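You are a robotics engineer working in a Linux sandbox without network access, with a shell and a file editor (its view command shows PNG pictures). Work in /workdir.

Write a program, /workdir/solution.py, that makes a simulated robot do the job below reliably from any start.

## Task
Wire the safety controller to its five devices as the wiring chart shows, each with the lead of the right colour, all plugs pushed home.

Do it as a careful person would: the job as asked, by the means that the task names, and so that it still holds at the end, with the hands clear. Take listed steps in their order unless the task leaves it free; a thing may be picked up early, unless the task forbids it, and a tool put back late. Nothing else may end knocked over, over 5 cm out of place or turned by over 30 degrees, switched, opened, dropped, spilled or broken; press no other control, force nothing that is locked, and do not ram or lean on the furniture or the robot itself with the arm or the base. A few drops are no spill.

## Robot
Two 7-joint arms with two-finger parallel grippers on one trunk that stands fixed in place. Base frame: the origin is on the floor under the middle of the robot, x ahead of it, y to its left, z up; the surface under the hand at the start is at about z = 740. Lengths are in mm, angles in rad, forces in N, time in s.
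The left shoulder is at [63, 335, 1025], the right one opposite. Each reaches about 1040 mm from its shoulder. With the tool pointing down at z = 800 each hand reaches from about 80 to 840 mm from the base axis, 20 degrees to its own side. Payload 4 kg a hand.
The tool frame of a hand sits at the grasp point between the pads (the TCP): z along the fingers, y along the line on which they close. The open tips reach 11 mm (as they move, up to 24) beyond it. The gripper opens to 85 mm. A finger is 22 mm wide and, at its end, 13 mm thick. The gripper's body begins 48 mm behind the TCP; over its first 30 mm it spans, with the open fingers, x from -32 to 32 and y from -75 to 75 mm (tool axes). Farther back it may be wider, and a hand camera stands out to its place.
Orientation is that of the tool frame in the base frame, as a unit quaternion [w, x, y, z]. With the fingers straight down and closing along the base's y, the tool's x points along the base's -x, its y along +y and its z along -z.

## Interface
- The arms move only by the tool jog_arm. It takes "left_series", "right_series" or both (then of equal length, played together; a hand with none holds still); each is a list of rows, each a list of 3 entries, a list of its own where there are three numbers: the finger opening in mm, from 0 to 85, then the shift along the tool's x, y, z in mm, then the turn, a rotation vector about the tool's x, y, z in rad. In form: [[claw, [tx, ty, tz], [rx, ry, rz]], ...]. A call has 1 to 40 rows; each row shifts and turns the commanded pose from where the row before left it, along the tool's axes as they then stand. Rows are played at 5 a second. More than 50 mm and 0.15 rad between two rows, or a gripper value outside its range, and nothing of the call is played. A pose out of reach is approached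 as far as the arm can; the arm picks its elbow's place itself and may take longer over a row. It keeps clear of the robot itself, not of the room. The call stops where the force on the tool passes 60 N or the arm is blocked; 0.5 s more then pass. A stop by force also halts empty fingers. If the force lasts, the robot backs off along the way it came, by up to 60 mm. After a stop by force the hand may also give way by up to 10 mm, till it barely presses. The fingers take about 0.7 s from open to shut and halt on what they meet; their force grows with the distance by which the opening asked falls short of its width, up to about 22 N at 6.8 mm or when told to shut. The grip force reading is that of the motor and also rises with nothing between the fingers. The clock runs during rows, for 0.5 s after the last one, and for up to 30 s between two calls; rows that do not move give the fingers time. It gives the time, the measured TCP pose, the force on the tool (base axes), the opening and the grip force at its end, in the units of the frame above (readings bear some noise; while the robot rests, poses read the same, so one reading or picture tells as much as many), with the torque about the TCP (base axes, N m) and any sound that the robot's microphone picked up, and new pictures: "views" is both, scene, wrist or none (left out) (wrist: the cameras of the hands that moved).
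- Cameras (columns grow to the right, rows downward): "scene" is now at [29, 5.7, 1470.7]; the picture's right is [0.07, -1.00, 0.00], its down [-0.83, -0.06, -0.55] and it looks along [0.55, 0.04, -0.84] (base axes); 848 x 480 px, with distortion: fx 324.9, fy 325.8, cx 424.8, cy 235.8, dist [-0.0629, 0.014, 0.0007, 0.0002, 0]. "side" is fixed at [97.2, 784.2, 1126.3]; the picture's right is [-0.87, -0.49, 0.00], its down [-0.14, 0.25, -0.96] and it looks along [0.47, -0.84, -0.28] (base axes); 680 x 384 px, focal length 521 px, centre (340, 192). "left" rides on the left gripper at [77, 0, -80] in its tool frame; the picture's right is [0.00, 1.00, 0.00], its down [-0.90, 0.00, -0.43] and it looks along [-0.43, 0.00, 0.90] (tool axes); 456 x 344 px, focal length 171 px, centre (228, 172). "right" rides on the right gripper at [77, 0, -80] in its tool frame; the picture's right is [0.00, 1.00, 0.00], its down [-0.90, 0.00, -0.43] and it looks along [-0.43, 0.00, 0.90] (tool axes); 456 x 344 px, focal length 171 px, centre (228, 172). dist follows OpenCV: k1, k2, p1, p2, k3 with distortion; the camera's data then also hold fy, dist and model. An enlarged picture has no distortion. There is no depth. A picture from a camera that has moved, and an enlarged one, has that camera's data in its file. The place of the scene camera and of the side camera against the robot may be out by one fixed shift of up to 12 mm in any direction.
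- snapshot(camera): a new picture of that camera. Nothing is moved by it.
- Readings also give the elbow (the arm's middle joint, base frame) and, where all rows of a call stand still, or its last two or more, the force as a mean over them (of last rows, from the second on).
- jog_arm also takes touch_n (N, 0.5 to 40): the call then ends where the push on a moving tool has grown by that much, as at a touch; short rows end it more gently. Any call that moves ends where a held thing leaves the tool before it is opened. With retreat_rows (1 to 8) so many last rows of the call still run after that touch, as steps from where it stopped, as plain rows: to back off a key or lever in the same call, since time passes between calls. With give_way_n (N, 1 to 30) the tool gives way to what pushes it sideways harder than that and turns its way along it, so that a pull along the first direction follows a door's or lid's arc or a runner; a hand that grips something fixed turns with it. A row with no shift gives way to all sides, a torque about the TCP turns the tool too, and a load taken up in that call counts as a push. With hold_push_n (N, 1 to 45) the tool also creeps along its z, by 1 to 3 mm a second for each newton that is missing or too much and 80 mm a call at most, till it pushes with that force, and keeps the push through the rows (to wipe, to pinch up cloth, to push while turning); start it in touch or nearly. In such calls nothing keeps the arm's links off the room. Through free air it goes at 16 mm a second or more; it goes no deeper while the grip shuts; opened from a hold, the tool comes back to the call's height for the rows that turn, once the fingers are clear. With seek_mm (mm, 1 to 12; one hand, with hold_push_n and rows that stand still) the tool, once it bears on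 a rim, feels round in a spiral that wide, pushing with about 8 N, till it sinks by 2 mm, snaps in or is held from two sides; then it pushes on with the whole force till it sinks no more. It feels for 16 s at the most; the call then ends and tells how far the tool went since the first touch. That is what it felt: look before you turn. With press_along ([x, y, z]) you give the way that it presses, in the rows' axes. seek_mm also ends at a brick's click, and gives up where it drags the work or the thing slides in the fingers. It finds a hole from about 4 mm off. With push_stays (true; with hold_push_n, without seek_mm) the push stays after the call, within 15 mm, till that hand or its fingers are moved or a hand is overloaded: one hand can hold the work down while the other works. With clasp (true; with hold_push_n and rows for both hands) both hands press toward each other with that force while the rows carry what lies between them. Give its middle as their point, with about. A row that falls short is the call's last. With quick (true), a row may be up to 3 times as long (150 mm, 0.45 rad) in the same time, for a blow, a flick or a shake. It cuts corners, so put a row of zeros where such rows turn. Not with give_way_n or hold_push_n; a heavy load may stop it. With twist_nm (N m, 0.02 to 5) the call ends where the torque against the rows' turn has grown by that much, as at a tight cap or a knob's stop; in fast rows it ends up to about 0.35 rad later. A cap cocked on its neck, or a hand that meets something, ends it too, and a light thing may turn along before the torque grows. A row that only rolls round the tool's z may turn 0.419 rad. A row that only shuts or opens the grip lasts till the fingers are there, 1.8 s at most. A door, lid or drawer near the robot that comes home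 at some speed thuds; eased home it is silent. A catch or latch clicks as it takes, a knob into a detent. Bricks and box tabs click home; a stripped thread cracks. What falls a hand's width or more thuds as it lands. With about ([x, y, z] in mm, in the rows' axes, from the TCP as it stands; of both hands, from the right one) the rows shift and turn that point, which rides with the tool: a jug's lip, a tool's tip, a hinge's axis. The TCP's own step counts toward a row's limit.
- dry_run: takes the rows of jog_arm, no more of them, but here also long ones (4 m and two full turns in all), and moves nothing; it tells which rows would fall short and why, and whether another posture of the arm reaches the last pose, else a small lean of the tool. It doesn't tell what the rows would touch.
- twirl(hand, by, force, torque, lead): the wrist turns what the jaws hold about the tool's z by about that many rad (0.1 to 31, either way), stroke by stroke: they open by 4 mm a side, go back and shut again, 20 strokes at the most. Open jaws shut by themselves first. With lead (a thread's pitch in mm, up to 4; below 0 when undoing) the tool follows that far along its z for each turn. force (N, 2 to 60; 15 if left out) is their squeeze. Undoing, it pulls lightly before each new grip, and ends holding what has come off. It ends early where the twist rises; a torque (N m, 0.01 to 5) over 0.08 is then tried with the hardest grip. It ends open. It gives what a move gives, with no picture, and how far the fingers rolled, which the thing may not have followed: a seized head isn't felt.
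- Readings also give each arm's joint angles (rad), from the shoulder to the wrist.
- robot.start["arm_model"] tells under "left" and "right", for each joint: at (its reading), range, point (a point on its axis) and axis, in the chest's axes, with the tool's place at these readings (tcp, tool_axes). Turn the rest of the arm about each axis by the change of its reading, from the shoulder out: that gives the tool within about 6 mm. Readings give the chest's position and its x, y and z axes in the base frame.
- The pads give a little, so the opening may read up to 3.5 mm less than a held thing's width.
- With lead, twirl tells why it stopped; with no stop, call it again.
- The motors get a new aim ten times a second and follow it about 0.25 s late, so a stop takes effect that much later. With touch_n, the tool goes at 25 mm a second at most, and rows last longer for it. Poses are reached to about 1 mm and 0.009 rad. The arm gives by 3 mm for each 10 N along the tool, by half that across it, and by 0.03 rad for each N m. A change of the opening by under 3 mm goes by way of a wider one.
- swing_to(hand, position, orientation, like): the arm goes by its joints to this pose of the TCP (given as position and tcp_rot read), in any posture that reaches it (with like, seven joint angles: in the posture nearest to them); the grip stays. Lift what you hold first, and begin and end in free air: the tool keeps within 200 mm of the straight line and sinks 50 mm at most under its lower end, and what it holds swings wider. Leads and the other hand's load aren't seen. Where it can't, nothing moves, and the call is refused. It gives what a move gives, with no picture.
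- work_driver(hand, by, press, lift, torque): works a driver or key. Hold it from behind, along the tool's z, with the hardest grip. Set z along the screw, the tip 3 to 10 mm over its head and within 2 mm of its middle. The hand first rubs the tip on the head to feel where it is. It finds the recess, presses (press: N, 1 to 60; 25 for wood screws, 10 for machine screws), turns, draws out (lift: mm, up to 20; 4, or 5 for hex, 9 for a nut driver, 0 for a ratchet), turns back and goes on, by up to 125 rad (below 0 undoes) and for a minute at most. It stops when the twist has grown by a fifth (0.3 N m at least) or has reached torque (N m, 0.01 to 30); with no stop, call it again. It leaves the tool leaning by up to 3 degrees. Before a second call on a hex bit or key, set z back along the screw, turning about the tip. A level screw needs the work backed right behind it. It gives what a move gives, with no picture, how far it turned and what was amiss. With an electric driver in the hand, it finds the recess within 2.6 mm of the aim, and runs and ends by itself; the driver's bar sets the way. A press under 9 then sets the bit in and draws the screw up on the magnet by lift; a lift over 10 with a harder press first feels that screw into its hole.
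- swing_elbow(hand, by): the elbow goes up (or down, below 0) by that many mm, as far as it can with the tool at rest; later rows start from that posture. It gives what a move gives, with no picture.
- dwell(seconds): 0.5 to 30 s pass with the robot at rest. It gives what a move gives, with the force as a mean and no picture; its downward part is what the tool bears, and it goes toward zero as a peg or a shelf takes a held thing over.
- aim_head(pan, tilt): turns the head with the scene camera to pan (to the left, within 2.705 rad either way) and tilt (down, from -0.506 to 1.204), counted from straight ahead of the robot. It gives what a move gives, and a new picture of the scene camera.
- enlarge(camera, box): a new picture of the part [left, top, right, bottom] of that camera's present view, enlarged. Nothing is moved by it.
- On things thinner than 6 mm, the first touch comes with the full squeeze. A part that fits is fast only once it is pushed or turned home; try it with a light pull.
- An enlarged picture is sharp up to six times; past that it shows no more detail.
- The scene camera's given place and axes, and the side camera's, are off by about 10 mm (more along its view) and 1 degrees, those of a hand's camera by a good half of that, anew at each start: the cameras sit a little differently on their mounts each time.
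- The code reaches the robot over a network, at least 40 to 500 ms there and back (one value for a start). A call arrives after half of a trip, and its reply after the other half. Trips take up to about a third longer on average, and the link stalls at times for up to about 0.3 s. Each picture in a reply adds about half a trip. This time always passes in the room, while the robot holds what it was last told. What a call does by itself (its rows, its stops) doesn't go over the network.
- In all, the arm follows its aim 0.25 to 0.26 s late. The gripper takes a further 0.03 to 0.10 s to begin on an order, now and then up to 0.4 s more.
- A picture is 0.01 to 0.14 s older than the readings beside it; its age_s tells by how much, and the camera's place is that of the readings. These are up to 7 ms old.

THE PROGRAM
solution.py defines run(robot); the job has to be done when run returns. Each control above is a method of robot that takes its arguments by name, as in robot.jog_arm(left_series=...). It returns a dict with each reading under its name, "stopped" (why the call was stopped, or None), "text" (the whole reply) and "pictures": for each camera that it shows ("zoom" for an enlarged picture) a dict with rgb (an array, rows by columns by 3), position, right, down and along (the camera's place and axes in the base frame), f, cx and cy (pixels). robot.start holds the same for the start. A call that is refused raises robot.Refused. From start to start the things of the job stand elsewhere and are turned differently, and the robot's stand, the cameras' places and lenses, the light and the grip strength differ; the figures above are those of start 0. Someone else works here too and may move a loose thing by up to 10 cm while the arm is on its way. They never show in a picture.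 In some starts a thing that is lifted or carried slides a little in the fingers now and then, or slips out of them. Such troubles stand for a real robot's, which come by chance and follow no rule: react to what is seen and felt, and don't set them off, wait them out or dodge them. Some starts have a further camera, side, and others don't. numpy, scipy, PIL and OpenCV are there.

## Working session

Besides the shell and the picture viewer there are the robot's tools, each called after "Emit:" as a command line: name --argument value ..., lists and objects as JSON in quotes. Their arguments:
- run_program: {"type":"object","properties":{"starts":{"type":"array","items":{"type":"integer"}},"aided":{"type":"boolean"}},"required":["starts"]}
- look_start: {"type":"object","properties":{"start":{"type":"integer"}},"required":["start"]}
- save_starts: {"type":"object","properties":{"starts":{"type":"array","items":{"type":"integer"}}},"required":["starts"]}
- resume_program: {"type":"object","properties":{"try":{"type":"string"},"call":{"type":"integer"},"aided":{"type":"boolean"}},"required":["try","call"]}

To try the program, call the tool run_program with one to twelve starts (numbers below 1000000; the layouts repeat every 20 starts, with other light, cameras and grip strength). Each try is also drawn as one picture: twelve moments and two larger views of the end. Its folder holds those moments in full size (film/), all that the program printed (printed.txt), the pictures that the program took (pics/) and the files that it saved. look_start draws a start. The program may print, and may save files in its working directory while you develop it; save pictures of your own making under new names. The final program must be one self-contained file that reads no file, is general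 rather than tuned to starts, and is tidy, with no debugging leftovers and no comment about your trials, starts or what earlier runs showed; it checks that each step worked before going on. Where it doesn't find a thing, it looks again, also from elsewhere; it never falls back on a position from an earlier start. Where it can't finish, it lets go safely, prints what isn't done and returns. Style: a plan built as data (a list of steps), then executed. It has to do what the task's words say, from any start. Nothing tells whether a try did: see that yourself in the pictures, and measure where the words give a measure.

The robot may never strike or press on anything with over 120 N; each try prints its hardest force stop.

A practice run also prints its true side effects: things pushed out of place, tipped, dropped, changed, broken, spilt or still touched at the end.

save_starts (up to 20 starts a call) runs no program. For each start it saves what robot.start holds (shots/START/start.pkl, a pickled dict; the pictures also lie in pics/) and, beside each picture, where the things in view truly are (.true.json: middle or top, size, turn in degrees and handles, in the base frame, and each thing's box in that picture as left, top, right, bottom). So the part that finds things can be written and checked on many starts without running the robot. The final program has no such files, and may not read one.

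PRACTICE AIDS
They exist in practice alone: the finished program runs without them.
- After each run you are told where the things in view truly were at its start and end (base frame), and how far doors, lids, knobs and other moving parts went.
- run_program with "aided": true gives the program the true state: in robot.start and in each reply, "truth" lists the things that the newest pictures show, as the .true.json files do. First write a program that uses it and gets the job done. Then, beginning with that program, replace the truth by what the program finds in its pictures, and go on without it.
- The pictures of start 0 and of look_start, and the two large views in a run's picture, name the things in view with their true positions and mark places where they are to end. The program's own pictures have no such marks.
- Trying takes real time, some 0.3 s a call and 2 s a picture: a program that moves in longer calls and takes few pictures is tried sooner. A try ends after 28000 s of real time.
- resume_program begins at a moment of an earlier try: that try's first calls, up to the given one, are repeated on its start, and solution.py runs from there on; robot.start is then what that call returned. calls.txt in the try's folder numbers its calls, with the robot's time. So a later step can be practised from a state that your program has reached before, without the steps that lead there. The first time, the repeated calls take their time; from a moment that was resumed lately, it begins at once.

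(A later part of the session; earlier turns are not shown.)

View /workdir/runs/002_start3/pics/000_side.png

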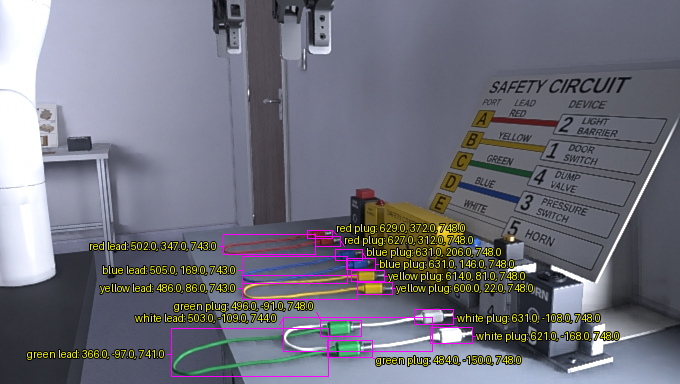

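```bash
cd /workdir; mkdir -p dev; cat > dev/base.py <<'EOF'
import numpy as np, cv2, pickle, os, time
from scipy.spatial.transform import Rotation as Rot

DOWN = np.diag([-1.0, 1.0, -1.0])
def quat_R(q): return Rot.from_quat([q[1], q[2], q[3], q[0]]).as_matrix()
def Rz(a): return Rot.from_rotvec([0, 0, a]).as_matrix()
def Ry(a): return Rot.from_rotvec([0, a, 0]).as_matrix()
def tool(yaw=0.0, pitch=0.0): return Rz(yaw) @ Ry(-pitch) @ DOWN

class Arm:
    def __init__(s, robot, side):
        s.r, s.side = robot, side
        s.last = robot.start
        s.p = np.array(robot.start[side + '_position'], float)
        s.R = quat_R(robot.start[side + '_tcp_rot'])
        s.w = min(85, robot.start[side + '_width'])
    def meas(s):
        return np.array(s.last[s.side + '_position'], float), quat_R(s.last[s.side + '_tcp_rot'])
    def rows(s, p, R, w, step=40, astep=0.12):
        rv = Rot.from_matrix(s.R.T @ R).as_rotvec()
        n = max(1, int(np.ceil(np.linalg.norm(p - s.p) / step)), int(np.ceil(np.linalg.norm(rv) / astep)))
        out = []; Rc = s.R
        for i in range(n):
            out.append([float(w), [float(v) for v in Rc.T @ (p - s.p) / n], [float(v) for v in rv / n]])
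            Rc = Rc @ Rot.from_rotvec(rv / n).as_matrix()
        s.p, s.R, s.w = p, R, w
        return out
    def go(s, p=None, R=None, w=None, step=40, still=0, **kw):
        p = s.p if p is None else np.array(p, float)
        R = s.R if R is None else R
        w = s.w if w is None else w
        rows = s.rows(p, R, w, step) + [[float(w), [0, 0, 0], [0, 0, 0]]] * still
        while rows:
            s.last = s.r.jog_arm(**{s.side + '_series': rows[:40]}, **kw); rows = rows[40:]
        pm, Rm = s.meas()
        print(s.side, 'go', np.round(p, 1), 'got', pm, 'rot err', np.round(Rot.from_matrix(R.T @ Rm).as_rotvec(), 4), 'F', s.last[s.side + '_ft_force'], 'w', s.last[s.side + '_width'], s.last['stopped'], 't', s.last['clock'])
        if s.last['stopped']: s.p, s.R = pm, Rm
        return s.last
EOF
cat dev/base.py > solution.py; cat >> solution.py <<'EOF'
def run(robot):
    print(os.getcwd(), os.listdir('.'))
    L, Rr = Arm(robot, 'left'), Arm(robot, 'right')
    L.go([400, 450, 1100], tool()); Rr.go([400, -450, 1100], tool())
    r = robot.aim_head(pan=0.0, tilt=0.85)
    print(r['text'])
    r = robot.enlarge(camera='scene', box=[280, 60, 560, 260]); print(r['text']); print({k:v for k,v in r['pictures']['zoom'].items() if k!='rgb'}, r['pictures']['zoom']['rgb'].shape)
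    r = robot.enlarge(camera='scene', box=[300, 190, 440, 270]); print({k:v for k,v in r['pictures']['zoom'].items() if k!='rgb'}, r['pictures']['zoom']['rgb'].shape)
    for y in (300, 130, 0):
        r = L.go([560, y, 850], tool(0, 0.5), views='wrist')
        r = robot.enlarge(camera='left', box=[128, 80, 328, 230]); print({k:v for k,v in r['pictures']['zoom'].items() if k!='rgb'}, r['pictures']['zoom']['rgb'].shape)
    r = L.go([544, 140, 800], tool(0, 0), views='wrist')
    r = robot.enlarge(camera='left', box=[168, 130, 288, 230])
    print(r['text'])
    r = L.go([544, 140, 850], tool(0, 0.7), views='both')
    print(r['text'])
EOF
```

```text
(no output)
```

Emit:
run_program --starts '[0]'

```text
start 0: the program ran to its end; ended at 19 s after 14 calls; force stops 0; side effects: none; picture: runs/003_start0/film.png
truly, at the start (base frame, mm): red lead middle [451.0, 256.0, 743.0]; red plug middle [540.0, 349.0, 748.0], turned -57.0 degrees; red plug middle [574.0, 299.0, 748.0], turned -55.0 degrees; yellow lead middle [420.0, 104.0, 743.0]; yellow plug middle [544.0, 140.0, 748.0], turned -87.0 degrees; yellow plug middle [547.0, 80.0, 748.0], turned -87.0 degrees; green lead middle [405.0, -91.0, 744.0]; green plug middle [525.0, -140.0, 748.0], turned -125.0 degrees; green plug middle [491.0, -189.0, 748.0], turned -124.0 degrees; blue lead middle [408.0, 240.0, 745.0]; blue plug middle [539.0, 241.0, 748.0], turned -98.0 degrees; blue plug middle [523.0, 184.0, 748.0], turned -101.0 degrees; white lead middle [357.0, -65.0, 745.0]; white plug middle [465.0, 21.0, 748.0], turned -64.0 degrees; white plug middle [477.0, -43.0, 748.0], turned -65.0 degrees
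truly, at the end (base frame, mm): red lead middle [451.0, 256.0, 743.0]; red plug middle [540.0, 349.0, 748.0], turned -57.0 degrees; red plug middle [574.0, 299.0, 748.0], turned -55.0 degrees; yellow lead middle [420.0, 104.0, 743.0]; yellow plug middle [544.0, 140.0, 748.0], turned -87.0 degrees; yellow plug middle [547.0, 80.0, 748.0], turned -87.0 degrees; green lead middle [405.0, -91.0, 744.0]; green plug middle [525.0, -140.0, 748.0], turned -125.0 degrees; green plug middle [491.0, -189.0, 748.0], turned -124.0 degrees; blue lead middle [408.0, 240.0, 745.0]; blue plug middle [539.0, 241.0, 748.0], turned -98.0 degrees; blue plug middle [523.0, 184.0, 748.0], turned -101.0 degrees; white lead middle [357.0, -65.0, 745.0]; white plug middle [465.0, 21.0, 748.0], turned -64.0 degrees; white plug middle [477.0, -43.0, 748.0], turned -65.0 degrees; wiring chart middle [806.0, 90.0, 913.0], turned -90.0 degrees
4.5, 'age_s': 0.021} (482, 848, 3)
{'position': array([ 4.0100e+01, -1.0000e-01,  1.4834e+03]), 'right': array([-0.0014, -1.    ,  0.    ]), 'down': array([-0.7511,  0.0011, -0.6602]), 'along': array([ 0.6602, -0.0009, -0.7511]), 'f': 1943.0, 'cx': 755.6, 'cy': 276.1, 'age_s': 0.035} (482, 848, 3)
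left go [560. 300. 850.] got [559.2 299.7 850.8] rot err [-0.0009  0.0052  0.0044] F [0.0, 0.5, -0.7] w 85.2 None t 10.1
{'position': array([453.4, 299.9, 885.2]), 'right': array([0.004 , 1.    , 0.0033]), 'down': array([ 0.5886, -0.0051,  0.8084]), 'along': array([ 0.8084, -0.0013, -0.5886]), 'f': 389.4, 'cx': 228.0, 'cy': 210.8, 'age_s': 0.02} (344, 456, 3)
left go [560. 130. 850.] got [560.3 129.9 849.8] rot err [-0.0029  0.0047  0.0049] F [-0.8, -0.2, -0.6] w 85.2 None t 12.0
{'position': array([454.1, 130.1, 884.1]), 'right': array([0.0045, 1.    , 0.0042]), 'down': array([ 0.5885, -0.0061,  0.8085]), 'along': array([ 0.8086, -0.0012, -0.5885]), 'f': 389.4, 'cx': 228.0, 'cy': 210.8, 'age_s': 0.021} (344, 456, 3)
left go [560.   0. 850.] got [ 5.594e+02 -2.000e-01  8.499e+02] rot err [-0.0019  0.0028  0.0005] F [0.3, 0.5, -0.3] w 85.2 None t 13.6
{'position': array([ 4.533e+02, -1.000e-01,  8.842e+02]), 'right': array([0.0015, 1.    , 0.0024]), 'down': array([ 0.5871, -0.0027,  0.8095]), 'along': array([ 8.095e-01,  2.000e-04, -5.871e-01]), 'f': 389.4, 'cx': 228.0, 'cy': 210.8, 'age_s': 0.034} (344, 456, 3)
left go [544. 140. 800.] got [543.2 140.  799.9] rot err [-0.002  0.004  0.004] F [0.7, 0.5, -0.1] w 85.2 None t 15.6
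3.44 times; it has an f, cx and cy of its own
left go [544. 140. 850.] got [543.8 140.1 850. ] rot err [-0.0019  0.004   0.0007] F [-0.4, -0.4, 0.6] w 85.2 None t 18.4
clock: 18.4
left_position: [543.8, 140.1, 850.0]
left_tcp_rot: [0.341, 0.0, 0.94, 0.001]
left_ft_force: [-0.4, -0.4, 0.6]
left_moment: [0.01, -0.01, -0.04]
left_width: 85.2
left_gripper_force: 0.1
left_joint angles: [1.333, 0.85, 1.124, 2.22, -2.11, 0.407, -1.754]
left_elbow: [142.4, 27.1, 1299.4]
right_position: [399.9, -450.5, 1100.4]
right_tcp_rot: [0.0, 0.0, 1.0, 0.0]
right_ft_force: [-0.5, -0.1, 0.6]
right_moment: [-0.02, 0.0, 0.0]
right_width: 85.4
right_gripper_force: 0.0
right_joint angles: [-1.33, 0.41, -1.442, 1.534, 0.407, 1.553, 3.035]
right_elbow: [85.5, -488.0, 1414.8]
left joints allow a turn about the tool's z of: [5.585, -2.269]
chest position: [-0.0, -0.3, 1024.8]
chest axes: [[1.0, 0.0, 0.0], [0.0, 1.0, 0.0], [0.0, 0.0, 1.0]]
head pan, tilt: [-0.002, 0.85]
```

```bash
cd /workdir; ls -R runs/003_start0; head -40 runs/003_start0/printed.txt; cat runs/003_start0/calls.txt | cut -c1-200
```

```text
runs/003_start0:
calls.txt
film
film.png
pics
printed.txt
solution.py

runs/003_start0/film:
00_0s.png
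01_0s.png
02_6s.png
03_6s.png
04_7s.png
05_7s.png
06_12s.png
07_12s.png
08_18s.png
09_18s.png
10_19s.png
11_19s.png

runs/003_start0/pics:
000_left.json
000_left.png
000_right.json
000_right.png
000_scene.json
000_scene.png
000_side.json
000_side.png
004_scene.json
004_scene.png
005_zoom.json
005_zoom.png
006_zoom.json
006_zoom.png
007_left.json
007_left.png
008_zoom.json
008_zoom.png
009_left.json
009_left.png
011_zoom.json
011_zoom.png
012_left.json
012_left.png
013_zoom.json
013_zoom.png
014_left.json
014_left.png
015_zoom.json
015_zoom.png
016_left.json
016_left.png
016_scene.json
016_scene.png
/workdir/runs/003_start0 ['.link', 'solution.py', 'printed.txt', 'pics']
left go [ 400.  450. 1100.] got [ 399.6  450.2 1100.4] rot err [ 0.002 -0.004  0.   ] F [-0.4, -0.6, -0.2] w 85.2 None t 1.3
right go [ 400. -450. 1100.] got [ 399.4 -451.3 1100.7] rot err [-0.006 -0.002  0.   ] F [-0.3, 0.0, -0.4] w 85.4 None t 5.5
clock: 6.7
left_position: [399.8, 450.1, 1100.6]
left_tcp_rot: [0.001, 0.0, 1.0, 0.0]
left_ft_force: [-0.1, -1.2, 0.3]
left_moment: [-0.01, 0.03, -0.01]
left_width: 85.2
left_gripper_force: 0.2
left_joint angles: [0.665, 0.188, 1.229, 1.592, -0.178, 1.487, -2.567]
left_elbow: [131.4, 285.1, 1438.1]
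right_position: [399.6, -450.5, 1100.5]
right_tcp_rot: [0.0, 0.0, 1.0, 0.0]
right_ft_force: [-0.1, 0.2, 0.5]
right_moment: [0.01, -0.02, -0.03]
right_width: 85.4
right_gripper_force: 0.0
right_joint angles: [-1.332, 0.41, -1.442, 1.534, 0.407, 1.552, 3.037]
right_elbow: [85.5, -488.0, 1414.8]
chest position: [-0.0, -0.3, 1024.8]
chest axes: [[1.0, 0.0, 0.0], [0.0, 1.0, 0.0], [0.0, 0.0, 1.0]]
head pan, tilt: [-0.002, 0.85]
2.35 times; it has an f, cx and cy of its own
{'position': array([ 4.0100e+01, -1.0000e-01,  1.4834e+03]), 'right': array([-0.0014, -1.    ,  0.    ]), 'down': array([-0.7511,  0.001 , -0.6602]), 'along': array([ 0.6602, -0.0009, -0.7511]), 'f': 762.9, 'cx': 435.9, 'cy': 424.5, 'age_s': 0.021} (482, 848, 3)
{'position': array([ 4.0100e+01, -1.0000e-01,  1.4834e+03]), 'right': array([-0.0014, -1.    ,  0.    ]), 'down': array([-0.7511,  0.0011, -0.6602]), 'along': array([ 0.6602, -0.0009, -0.7511]), 'f': 1943.0, 'cx': 755.6, 'cy': 276.1, 'age_s': 0.035} (482, 848, 3)
left go [560. 300. 850.] got [559.2 299.7 850.8] rot err [-0.0009  0.0052  0.0044] F [0.0, 0.5, -0.7] w 85.2 None t 10.1
{'position': array([453.4, 299.9, 885.2]), 'right': array([0.004 , 1.    , 0.0033]), 'down': array([ 0.5886, -0.0051,  0.8084]), 'along': array([ 0.8084, -0.0013, -0.5886]), 'f': 389.4, 'cx': 228.0, 'cy': 210.8, 'age_s': 0.02} (344, 456, 3)
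left go [560. 130. 850.] got [560.3 129.9 849.8] rot err [-0.0029  0.0047  0.0049] F [-0.8, -0.2, -0.6] w 85.2 None t 12.0
{'position': array([454.1, 130.1, 884.1]), 'right': array([0.0045, 1.    , 0.0042]), 'down': array([ 0.5885, -0.0061,  0.8085]), 'along': array([ 0.8086, -0.0012, -0.5885]), 'f': 389.4, 'cx': 228.0, 'cy': 210.8, 'age_s': 0.021} (344, 456, 3)
left go [560.   0. 850.] got [ 5.594e+02 -2.000e-01  8.499e+02] rot err [-0.0019  0.0028  0.0005] F [0.3, 0.5, -0.3] w 85.2 None t 13.6
{'position': array([ 4.533e+02, -1.000e-01,  8.842e+02]), 'right': array([0.0015, 1.    , 0.0024]), 'down': array([ 0.5871, -0.0027,  0.8095]), 'along': array([ 8.095e-01,  2.000e-04, -5.871e-01]), 'f': 389.4, 'cx': 228.0, 'cy': 210.8, 'age_s': 0.034} (344, 456, 3)
left go [544. 140. 800.] got [543.2 140.  799.9] rot err [-0.002  0.004  0.004] F [0.7, 0.5, -0.1] w 85.2 None t 15.6
3.44 times; it has an f, cx and cy of its own
left go [544. 140. 850.] got [543.8 140.1 850. ] rot err [-0.0019  0.004   0.0007] F [-0.4, -0.4, 0.6] w 85.2 None t 18.4
clock: 18.4
left_position: [543.8, 140.1, 850.0]
left_tcp_rot: [0.341, 0.0, 0.94, 0.001]
left_ft_force: [-0.4, -0.4, 0.6]
left_moment: [0.01, -0.01, -0.04]
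1 1.3 s jog_arm
2 5.5 s jog_arm
3 6.7 s aim_head
4 6.9 s enlarge
5 7.0 s enlarge
6 10.1 s jog_arm
7 10.3 s enlarge
8 12.0 s jog_arm
9 12.1 s enlarge
10 13.6 s jog_arm
11 13.8 s enlarge
12 15.6 s jog_arm
13 15.8 s enlarge
14 18.4 s jog_arm
```

View /workdir/runs/003_start0/film.png

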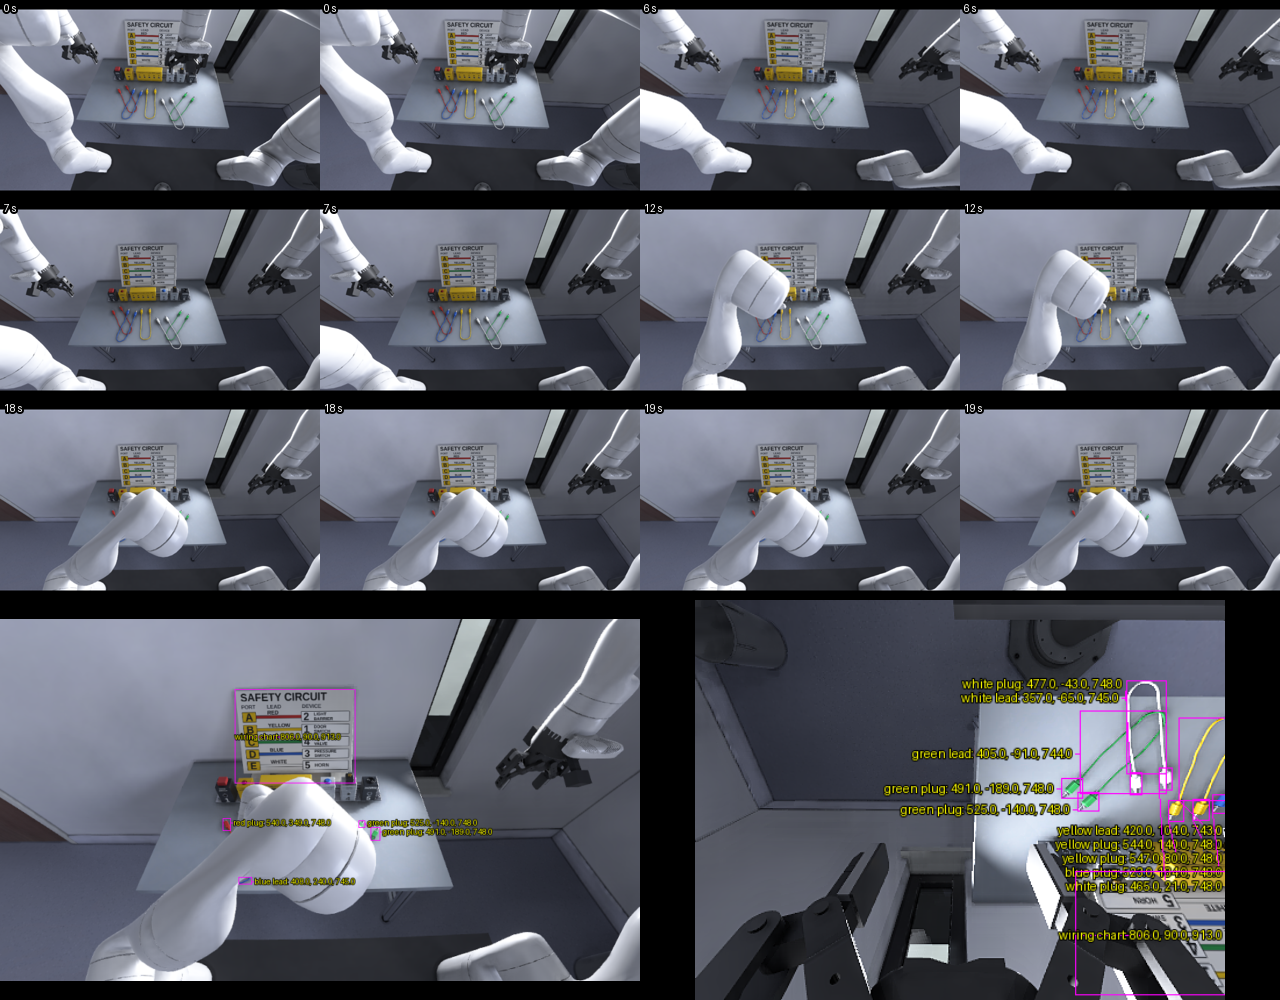

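```bash
cd /workdir; cat > dev/mont.py <<'EOF'
import sys, cv2, numpy as np
def mont(files, out, cols=3, scale=1.0, rot=False):
    ims=[]
    for f in files:
        a=cv2.imread(f) if isinstance(f,str) else f
        if rot and a.shape[1]==456: a=a[::-1,::-1].copy()
        if scale!=1: a=cv2.resize(a,None,fx=scale,fy=scale,interpolation=cv2.INTER_AREA if scale<1 else cv2.INTER_CUBIC)
        if isinstance(f,str): cv2.putText(a,f.split('/')[-1][:-4],(3,14),0,0.45,(0,255,255),1)
        ims.append(a)
    h=max(a.shape[0] for a in ims); w=max(a.shape[1] for a in ims)
    rows=(len(ims)+cols-1)//cols
    M=np.zeros((rows*h,cols*w,3),np.uint8)
    for i,a in enumerate(ims): M[i//cols*h:i//cols*h+a.shape[0], i%cols*w:i%cols*w+a.shape[1]]=a
    cv2.imwrite(out,M)
if __name__=='__main__':
    mont(sys.argv[4:],sys.argv[1],int(sys.argv[2]),float(sys.argv[3]),True)
EOF
P=runs/003_start0/pics; python3 dev/mont.py v/a.png 3 1 $P/007_left.png $P/009_left.png $P/012_left.png $P/008_zoom.png $P/011_zoom.png $P/013_zoom.png $P/014_left.png $P/015_zoom.png $P/016_left.png;  python3 dev/mont.py v/b.png 1 1 $P/005_zoom.png $P/006_zoom.png
```

```text
(no output)
```

View /workdir/v/a.png

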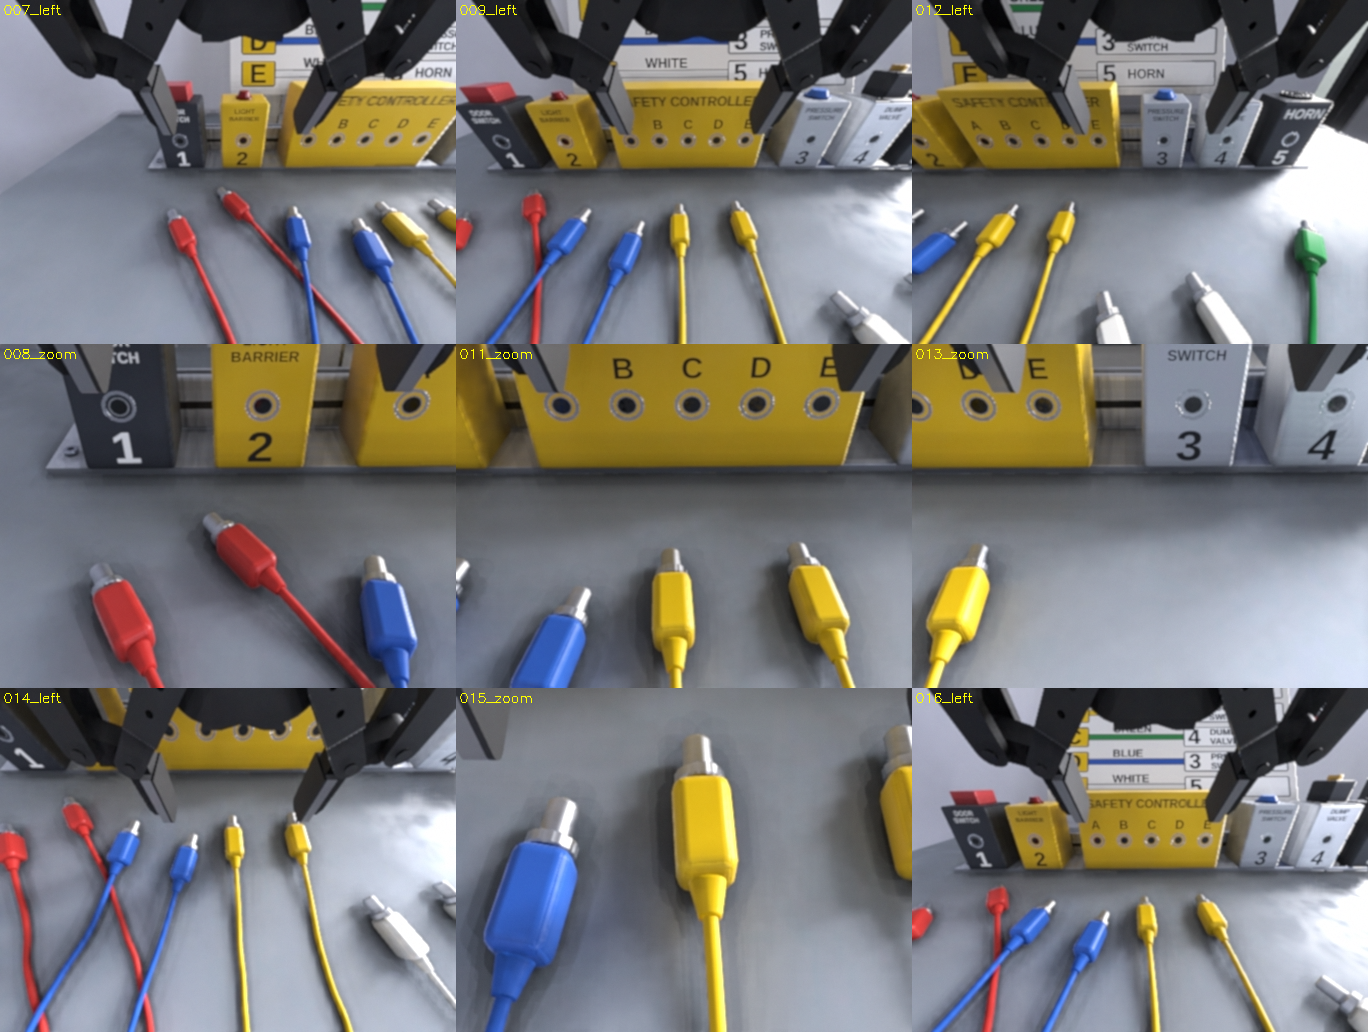

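View /workdir/v/b.png

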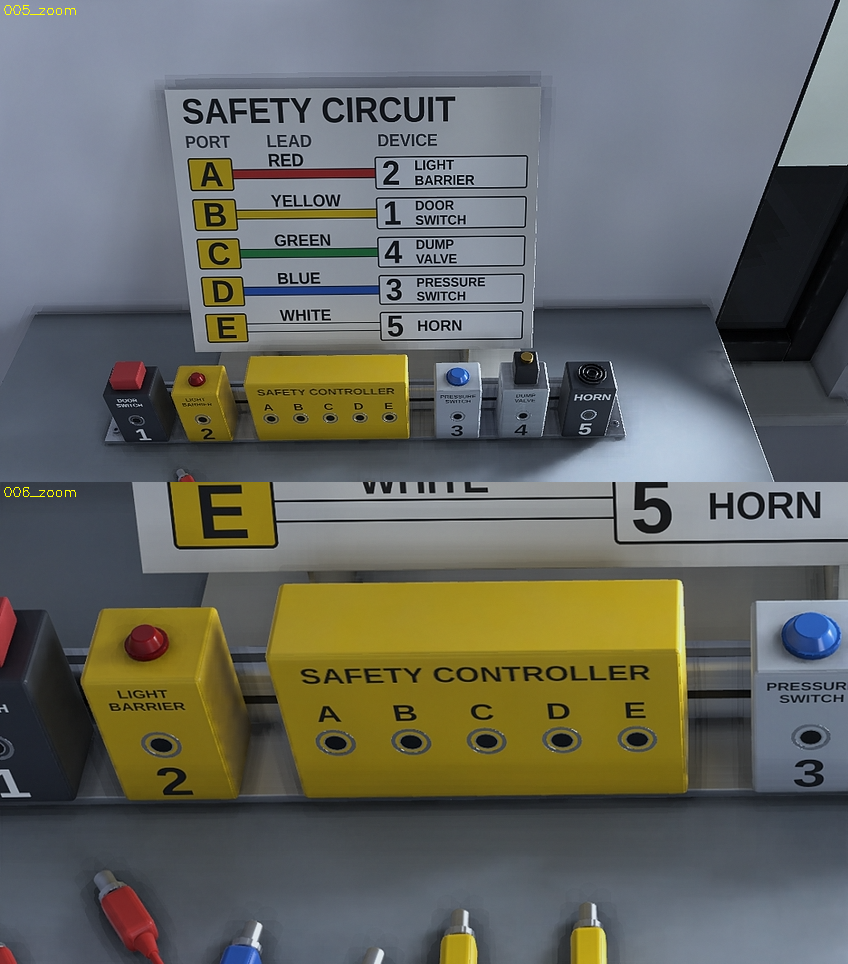

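```bash
cd /workdir; cat > dev/util.py <<'EOF'
import json, cv2, numpy as np
def load(f):
    c=json.load(open(f[:-4]+'.json')); c={k:(np.array(v,float) if isinstance(v,list) else v) for k,v in c.items()}
    c['rgb']=cv2.imread(f)[:,:,::-1].copy(); return c
def ray(c,u,v):
    d=c['along']+c['right']*(u-c['cx'])/c['f']+c['down']*(v-c['cy'])/c.get('fy',c['f']); return d/np.linalg.norm(d)
def tri(obs):
    A=np.zeros((3,3)); b=np.zeros(3)
    for c,u,v in obs:
        d=ray(c,u,v); M=np.eye(3)-np.outer(d,d); A+=M; b+=M@c['position']
    return np.linalg.solve(A,b)
def onplane(c,u,v,ax,val):
    d=ray(c,u,v); return c['position']+d*(val-c['position'][ax])/d[ax]
EOF
python3 -c "
import sys; sys.path.insert(0,'dev')
from util import *
P='runs/003_start0/pics/'
def blob(c,x,y):
    g=c['rgb'].max(2).astype(float); x,y=int(x),int(y)
    w=g[y-9:y+10,x-9:x+10]; m=np.clip(75-w,0,None); Y,X=np.mgrid[y-9:y+10,x-9:x+10]
    return (X*m).sum()/m.sum()+.5,(Y*m).sum()/m.sum()+.5
a,b,c=[load(P+n+'_zoom.png') for n in ('008','011','013')]
def q(im,x,y): return (im,*blob(im,455-x,343-y))
A=tri([q(a,412,61),q(b,106,62)]); print('A',A)
D=tri([q(b,301,60),q(c,66,61)]); print('D',D)
E=tri([q(b,365,60),q(c,131,61)]); print('E',E)
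X=D[0]
for im,x,y in [(a,119,62),(a,262,61),(a,412,61),(b,106,62),(b,171,61),(b,236,61),(b,301,60),(b,365,60),(c,131,61),(c,281,60),(c,425,59)]:
    print(onplane(*q(im,x,y),0,X).round(1))
s=load(P+'005_zoom.png')
for x,y in [(137,420),(204,420),(272,419),(301,419),(330,418),(360,418),(389,417),(458,417),(523,416),(589,415),(245,385),(409,383),(258,438),(409,437)]:
    print(onplane(s,x,y,0,X).round(1))
z=load(P+'015_zoom.png')
for x,y,h in [(241,47,748),(243,76,748),(244,88,754),(250,190,756),(253,195,748),(256,225,748),(214,130,755),(276,130,755),(227,60,748),(255,60,748),(220,83,748),(266,83,748)]:
    print(x,y,onplane(z,455-x,343-y,2,h).round(1))
"

```

```text
A [651.81122559 197.15024612 789.62643273]
D [651.91658962  89.36380455 789.47614906]
E [651.4470222   53.46664773 789.655266  ]
[651.9 360.1 789.5]
[651.9 279.9 789.6]
[651.9 197.1 789.8]
[651.9 197.2 789.4]
[651.9 161.3 789.5]
[651.9 125.2 789.6]
[651.9  89.4 789.6]
[651.9  53.3 789.7]
[651.9  53.6 789.2]
[651.9 -29.7 789.6]
[ 651.9 -109.   791.2]
[651.9 359.4 796.1]
[651.9 278.7 796. ]
[651.9 196.5 797.7]
[651.9 161.5 797.6]
[651.9 126.4 799.4]
[651.9  90.4 799.3]
[651.9  55.4 801.1]
[651.9 -27.5 801. ]
[ 651.9 -105.4  802.6]
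[ 651.9 -184.4  804.3]
[651.9 217.9 856.3]
[651.9  29.8 859.3]
[651.9 219.5 762.4]
[651.9  32.4 764. ]
241 47 [577.2 136.  748. ]
243 76 [567.1 135.6 748. ]
244 88 [558.6 135.6 754. ]
250 190 [527.8 134.7 756. ]
253 195 [530.4 133.6 748. ]
256 225 [522.2 133.1 748. ]
214 130 [545.1 143.4 755. ]
276 130 [545.1 127.8 755. ]
227 60 [572.6 140.  748. ]
255 60 [572.6 132.1 748. ]
220 83 [564.7 142.  748. ]
266 83 [564.7 129.3 748. ]
```

```bash
cd /workdir; cat dev/base.py > solution.py; cat >> solution.py <<'EOF'
def run(robot):
    L, Rr = Arm(robot, 'left'), Arm(robot, 'right')
    Rr.go([400, -450, 1100], tool())
    for w in (0, 15, 30, 45):
        L.go([450, 400, 780], tool(), w=w, still=3)
        r = L.go([450, 400, 740], step=3, touch_n=2)
        print(w, r['text'].split('\n')[0:3], r['stopped'])
    L.go([450, 400, 820], w=30)
    pit = np.radians(25)
    R = tool(np.radians(3), pit)
    g = 19
    G = np.array([540.0, 139.8, 748])
    L.go(G - g * R[:, 2] + [0, 0, 50], R, w=32, views='wrist')
    L.go(G - g * R[:, 2] + [0, 0, 1], R, step=10, views='wrist')
    r = L.go(w=0, still=4, views='wrist')
    print(r['text'])
    robot.snapshot(camera='side')
    R = tool(0, pit)
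    S = np.array([647, 130, 789.5])
    L.go(L.p + [0, 0, 42], step=15)
    r = L.go(S - [32 + 12, 0, 0] - g * R[:, 2] + [0, 0, 1], R, step=15, views='wrist')
    robot.enlarge(camera='left', box=[178, 150, 278, 260])
    robot.enlarge(camera='side', box=[180, 160, 330, 300])
    for i in range(26):
        r = L.go(L.p + [1, 0, 0], still=2)
        print([l for l in r['text'].split('\n') if 'sound' in l or 'hear' in l or 'click' in l])
        if r['left_ft_force'][0] < -25: break
    print(r['text'])
    robot.enlarge(camera='left', box=[178, 150, 278, 260])
    robot.enlarge(camera='side', box=[180, 160, 330, 300])
EOF
```

```text
(no output)
```

Emit:
run_program --starts '[0]' --aided true

```text
start 0: the program ran to its end; ended at 63 s after 46 calls; force stops 0; side effects: yellow lead a is still touched; picture: runs/004_start0/film.png
truly, at the start (base frame, mm): red lead middle [451.0, 256.0, 743.0]; red plug middle [540.0, 349.0, 748.0], turned -57.0 degrees; red plug middle [574.0, 299.0, 748.0], turned -55.0 degrees; yellow lead middle [420.0, 104.0, 743.0]; yellow plug middle [544.0, 140.0, 748.0], turned -87.0 degrees; yellow plug middle [547.0, 80.0, 748.0], turned -87.0 degrees; green lead middle [405.0, -91.0, 744.0]; green plug middle [525.0, -140.0, 748.0], turned -125.0 degrees; green plug middle [491.0, -189.0, 748.0], turned -124.0 degrees; blue lead middle [408.0, 240.0, 745.0]; blue plug middle [539.0, 241.0, 748.0], turned -98.0 degrees; blue plug middle [523.0, 184.0, 748.0], turned -101.0 degrees; white lead middle [357.0, -65.0, 745.0]; white plug middle [465.0, 21.0, 748.0], turned -64.0 degrees; white plug middle [477.0, -43.0, 748.0], turned -65.0 degrees
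truly, at the end (base frame, mm): red lead middle [451.0, 256.0, 743.0]; red plug middle [540.0, 349.0, 748.0], turned -57.0 degrees; red plug middle [574.0, 299.0, 748.0], turned -55.0 degrees; yellow lead middle [480.0, 139.0, 754.0]; yellow plug middle [627.0, 130.0, 790.0], turned -90.0 degrees; yellow plug middle [561.0, 69.0, 748.0], turned -100.0 degrees; green lead middle [405.0, -91.0, 744.0]; green plug middle [525.0, -140.0, 748.0], turned -125.0 degrees; green plug middle [491.0, -189.0, 748.0], turned -124.0 degrees; blue lead middle [408.0, 240.0, 745.0]; blue plug middle [539.0, 241.0, 748.0], turned -98.0 degrees; blue plug middle [523.0, 184.0, 748.0], turned -101.0 degrees; white lead middle [357.0, -65.0, 745.0]; white plug middle [465.0, 21.0, 748.0], turned -64.0 degrees; white plug middle [477.0, -43.0, 748.0], turned -65.0 degrees; wiring chart middle [806.0, 90.0, 913.0], turned -90.0 degrees
[609.  130.  807.7] got [607.6 130.4 808.6] rot err [ 0.0028 -0.0012  0.0035] F [-4.9, 0.1, 0.7] w 16.0 None t 48.1
[]
left go [610.  130.  807.7] got [607.8 130.4 808.6] rot err [0.0028 0.0007 0.0035] F [-5.2, -0.4, 1.9] w 16.0 None t 49.4
[]
left go [611.  130.  807.7] got [608.2 130.5 808.8] rot err [0.0028 0.0007 0.0035] F [-5.7, 0.2, 0.9] w 16.0 None t 50.6
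[]
left go [612.  130.  807.7] got [608.4 130.5 808.8] rot err [0.0028 0.0007 0.0035] F [-7.4, 0.1, 2.1] w 16.0 None t 51.8
[]
left go [613.  130.  807.7] got [609.1 130.5 808.7] rot err [0.0028 0.0031 0.0035] F [-7.3, 0.2, 1.9] w 16.0 None t 53.0
[]
left go [614.  130.  807.7] got [609.4 130.5 808.7] rot err [0.0028 0.0031 0.0035] F [-9.4, -0.2, 2.2] w 16.0 None t 54.3
[]
left go [615.  130.  807.7] got [609.8 130.3 808.9] rot err [0.0004 0.0051 0.002 ] F [-10.5, 0.9, 3.0] w 16.0 None t 55.5
[]
left go [616.  130.  807.7] got [609.9 130.4 808.9] rot err [0.0028 0.0051 0.0035] F [-11.7, 0.5, 2.6] w 16.0 None t 56.7
[]
left go [617.  130.  807.7] got [612.7 130.3 809. ] rot err [0.0004 0.0051 0.002 ] F [-9.1, 0.7, 1.8] w 16.0 None t 57.9
[]
left go [618.  130.  807.7] got [613.4 130.2 808.7] rot err [0.0028 0.0051 0.0035] F [-10.0, 1.1, 2.2] w 16.0 None t 59.1
['heard: snap']
left go [619.  130.  807.7] got [614.3 130.3 808.8] rot err [0.0028 0.0051 0.0035] F [-9.4, 0.1, 3.5] w 16.0 None t 60.4
[]
left go [620.  130.  807.7] got [614.4 130.2 808.8] rot err [0.0004 0.007  0.002 ] F [-10.4, 0.6, 4.0] w 16.0 None t 61.6
[]
left go [621.  130.  807.7] got [614.4 130.2 808.8] rot err [0.0004 0.007  0.002 ] F [-13.2, 0.5, 4.4] w 16.0 None t 62.8
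[]
clock: 62.8
left_position: [614.4, 130.2, 808.8]
left_tcp_rot: [0.213, 0.001, 0.977, 0.0]
left_ft_force: [-13.2, 0.5, 4.4]
left_mean force: [-12.77, 1.22, 3.77]
left_moment: [0.03, 0.06, 0.1]
left_width: 16.0
left_gripper_force: 21.7
left_joint angles: [0.942, 0.859, 0.819, 1.784, -1.047, 0.468, -2.688]
left_elbow: [257.0, 71.3, 1297.6]
right_position: [400.3, -448.9, 1100.2]
right_tcp_rot: [0.0, 0.0, 1.0, 0.0]
right_ft_force: [-0.1, -0.7, -0.3]
right_mean force: [0.04, -0.24, 0.16]
right_moment: [-0.02, 0.01, 0.0]
right_width: 85.4
right_gripper_force: 0.0
right_joint angles: [-1.319, 0.387, -1.403, 1.536, 0.382, 1.539, 3.06]
right_elbow: [87.1, -481.9, 1419.7]
left joints allow a turn about the tool's z of: [6.283, -0.524]
chest position: [-0.4, -0.3, 1024.8]
chest axes: [[1.0, 0.0, 0.0004], [0.0, 1.0, 0.0], [-0.0004, 0.0, 1.0]]
head pan, tilt: [0.066, 0.99]
```

```bash
cd /workdir; head -60 runs/004_start0/printed.txt | cut -c1-220; ls runs/004_start0/pics/*.png; python3 dev/mont.py v/a.png 3 1 $(ls runs/004_start0/pics/*.png | tail -n +5)
```

```text
right go [ 400. -450. 1100.] got [ 400.7 -448.8 1100. ] rot err [ 0.     0.    -0.002] F [0.4, -0.7, -0.3] w 85.4 None t 5.1
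left go [450. 400. 780.] got [448.8 398.6 780.7] rot err [-0.004  0.     0.   ] F [0.2, 0.4, 0.1] w 0.2 None t 7.9
left go [450. 400. 740.] got [450.1 400.3 763.8] rot err [-0.004  0.     0.   ] F [0.6, -0.2, -0.7] w 0.2 stopped in row 7 (left hand): the force on the tool changed by as much as was asked; the commanded pose now lies o
0 ['clock: 10.0', 'left_position: [450.1, 400.3, 763.8]', 'left_tcp_rot: [0.0, 0.0, 1.0, 0.002]'] stopped in row 7 (left hand): the force on the tool changed by as much as was asked; the commanded pose now lies on the ro
left go [450. 400. 780.] got [449.7 400.  780.1] rot err [0.004 0.002 0.   ] F [-0.3, 0.8, 0.0] w 14.7 None t 11.5
left go [450. 400. 740.] got [450.  399.6 764.4] rot err [0.004 0.002 0.   ] F [-1.3, -1.3, 0.4] w 14.7 stopped in row 7 (left hand): the force on the tool changed by as much as was asked; the commanded pose now lies on 
15 ['clock: 13.6', 'left_position: [450.0, 399.6, 764.4]', 'left_tcp_rot: [-0.001, 0.0, 1.0, -0.002]'] stopped in row 7 (left hand): the force on the tool changed by as much as was asked; the commanded pose now lies on t
left go [450. 400. 780.] got [449.2 399.8 779.9] rot err [-0.004  0.    -0.002] F [-0.2, -0.1, 0.5] w 29.9 None t 15.0
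left go [450. 400. 740.] got [449.7 399.9 763.8] rot err [-0.004  0.    -0.002] F [-0.4, 0.7, 1.0] w 29.9 stopped in row 8 (left hand): the force on the tool changed by as much as was asked; the commanded pose now lies o
30 ['clock: 17.1', 'left_position: [449.7, 399.9, 763.8]', 'left_tcp_rot: [0.0, -0.001, 1.0, 0.002]'] stopped in row 8 (left hand): the force on the tool changed by as much as was asked; the commanded pose now lies on th
left go [450. 400. 780.] got [450.  400.4 779.9] rot err [ 0.004 -0.002  0.   ] F [-0.1, -0.3, 0.1] w 45.0 None t 18.6
left go [450. 400. 740.] got [450.1 399.9 761.9] rot err [0.002 0.    0.   ] F [-0.7, -0.6, 1.4] w 45.0 stopped in row 8 (left hand): the force on the tool changed by as much as was asked; the commanded pose now lies on 
45 ['clock: 20.8', 'left_position: [450.1, 399.9, 761.9]', 'left_tcp_rot: [0.0, 0.0, 1.0, -0.001]'] stopped in row 8 (left hand): the force on the tool changed by as much as was asked; the commanded pose now lies on the 
left go [450. 400. 820.] got [449.4 400.7 820.5] rot err [ 0.002 -0.004  0.   ] F [0.0, -0.5, -0.7] w 30.0 None t 21.8
left go [532.  139.4 815.2] got [531.5 139.5 815.7] rot err [-0.0035  0.0006  0.006 ] F [0.5, 0.0, -0.7] w 31.8 None t 23.8
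left go [532.  139.4 766.2] got [531.6 139.6 766.8] rot err [0.0015 0.0008 0.0008] F [0.3, 0.1, 0.0] w 31.8 None t 25.5
left go [532.  139.4 766.2] got [531.5 139.6 766.8] rot err [0.0039 0.0008 0.0023] F [0.0, 0.5, -0.3] w 16.0 None t 27.4
clock: 27.4
left_position: [531.5, 139.6, 766.8]
left_tcp_rot: [0.216, -0.024, 0.976, 0.004]
left_ft_force: [0.0, 0.5, -0.3]
left_mean force: [0.05, 0.02, 0.06]
left_moment: [-0.02, -0.02, -0.02]
left_width: 16.0
left_gripper_force: 21.7
left_joint angles: [0.794, 0.749, 0.391, 2.056, -1.323, 0.024, -2.423]
left_elbow: [267.8, 131.1, 1332.0]
right_position: [400.7, -448.9, 1100.0]
right_tcp_rot: [0.0, -0.001, 1.0, 0.0]
right_ft_force: [0.3, -0.2, -0.3]
right_mean force: [0.23, 0.04, 0.11]
right_moment: [0.0, 0.02, -0.02]
right_width: 85.4
right_gripper_force: 0.0
right_joint angles: [-1.319, 0.387, -1.403, 1.536, 0.382, 1.539, 3.06]
right_elbow: [87.1, -481.9, 1419.7]
left joints allow a turn about the tool's z of: [6.283, -2.269]
chest position: [-0.0, -0.3, 1024.8]
chest axes: [[1.0, 0.0, 0.0], [0.0, 1.0, 0.0], [0.0, 0.0, 1.0]]
head pan, tilt: [0.066, 0.99]
left go [532.  139.4 808.2] got [531.2 139.7 809.2] rot err [0.0039 0.0008 0.0023] F [1.0, -0.2, 0.5] w 16.0 None t 28.9
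left go [595.  130.  807.7] got [594.7 130.6 807.9] rot err [ 0.0024 -0.0012  0.0015] F [0.2, 0.1, 0.0] w 16.0 None t 30.5
left go [596.  130.  807.7] got [595.4 130.5 808. ] rot err [ 0.0024 -0.0012  0.0015] F [0.5, 0.4, -0.2] w 16.0 None t 32.2
[]
left go [597.  130.  807.7] got [596.7 130.4 808. ] rot err [ 0.0024 -0.0012  0.0015] F [0.9, -0.1, -0.1] w 16.0 None t 33.5
[]
left go [598.  130.  807.7] got [597.5 130.5 808.1] rot err [ 0.0024 -0.0012  0.0015] F [0.7, -0.3, -0.1] w 16.0 None t 34.7
[]
left go [599.  130.  807.7] got [598.  129.9 807.9] rot err [ 0.0024 -0.0012  0.0015] F [-0.4, -0.5, -0.1] w 16.0 None t 35.9
[]
left go [600.  130.  807.7] got [599.2 129.9 808. ] rot err [ 0.0024 -0.0012  0.0015] F [-1.1, -0.3, -0.5] w 16.0 None t 37.1
[]
left go [601.  130.  807.7] got [600.1 130.2 807.9] rot err [ 0.0024 -0.0012  0.0015] F [-0.1, 0.7, 0.0] w 16.0 None t 38.4
[]
left go [602.  130.  807.7] got [601.3 130.3 808.1] rot err [ 0.0024 -0.0012  0.0015] F [-0.5, 0.2, -0.1] w 16.0 None t 39.6
[]
left go [603.  130.  807.7] got [602.2 130.1 808. ] rot err [ 0.0024 -0.0012  0.0015] F [-0.1, 0.6, -0.9] w 16.0 None t 40.8
[]
left go [604.  130.  807.7] got [603.5 130.3 808.8] rot err [ 0.0024 -0.0012  0.0015] F [-0.3, -0.3, -1.0] w 16.0 None t 42.1
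[]
runs/004_start0/pics/000_left.png
runs/004_start0/pics/000_right.png
runs/004_start0/pics/000_scene.png
runs/004_start0/pics/000_side.png
runs/004_start0/pics/014_left.png
runs/004_start0/pics/016_left.png
runs/004_start0/pics/017_left.png
runs/004_start0/pics/018_side.png
runs/004_start0/pics/020_left.png
runs/004_start0/pics/022_zoom.png
runs/004_start0/pics/023_zoom.png
runs/004_start0/pics/055_zoom.png
runs/004_start0/pics/056_zoom.png
```

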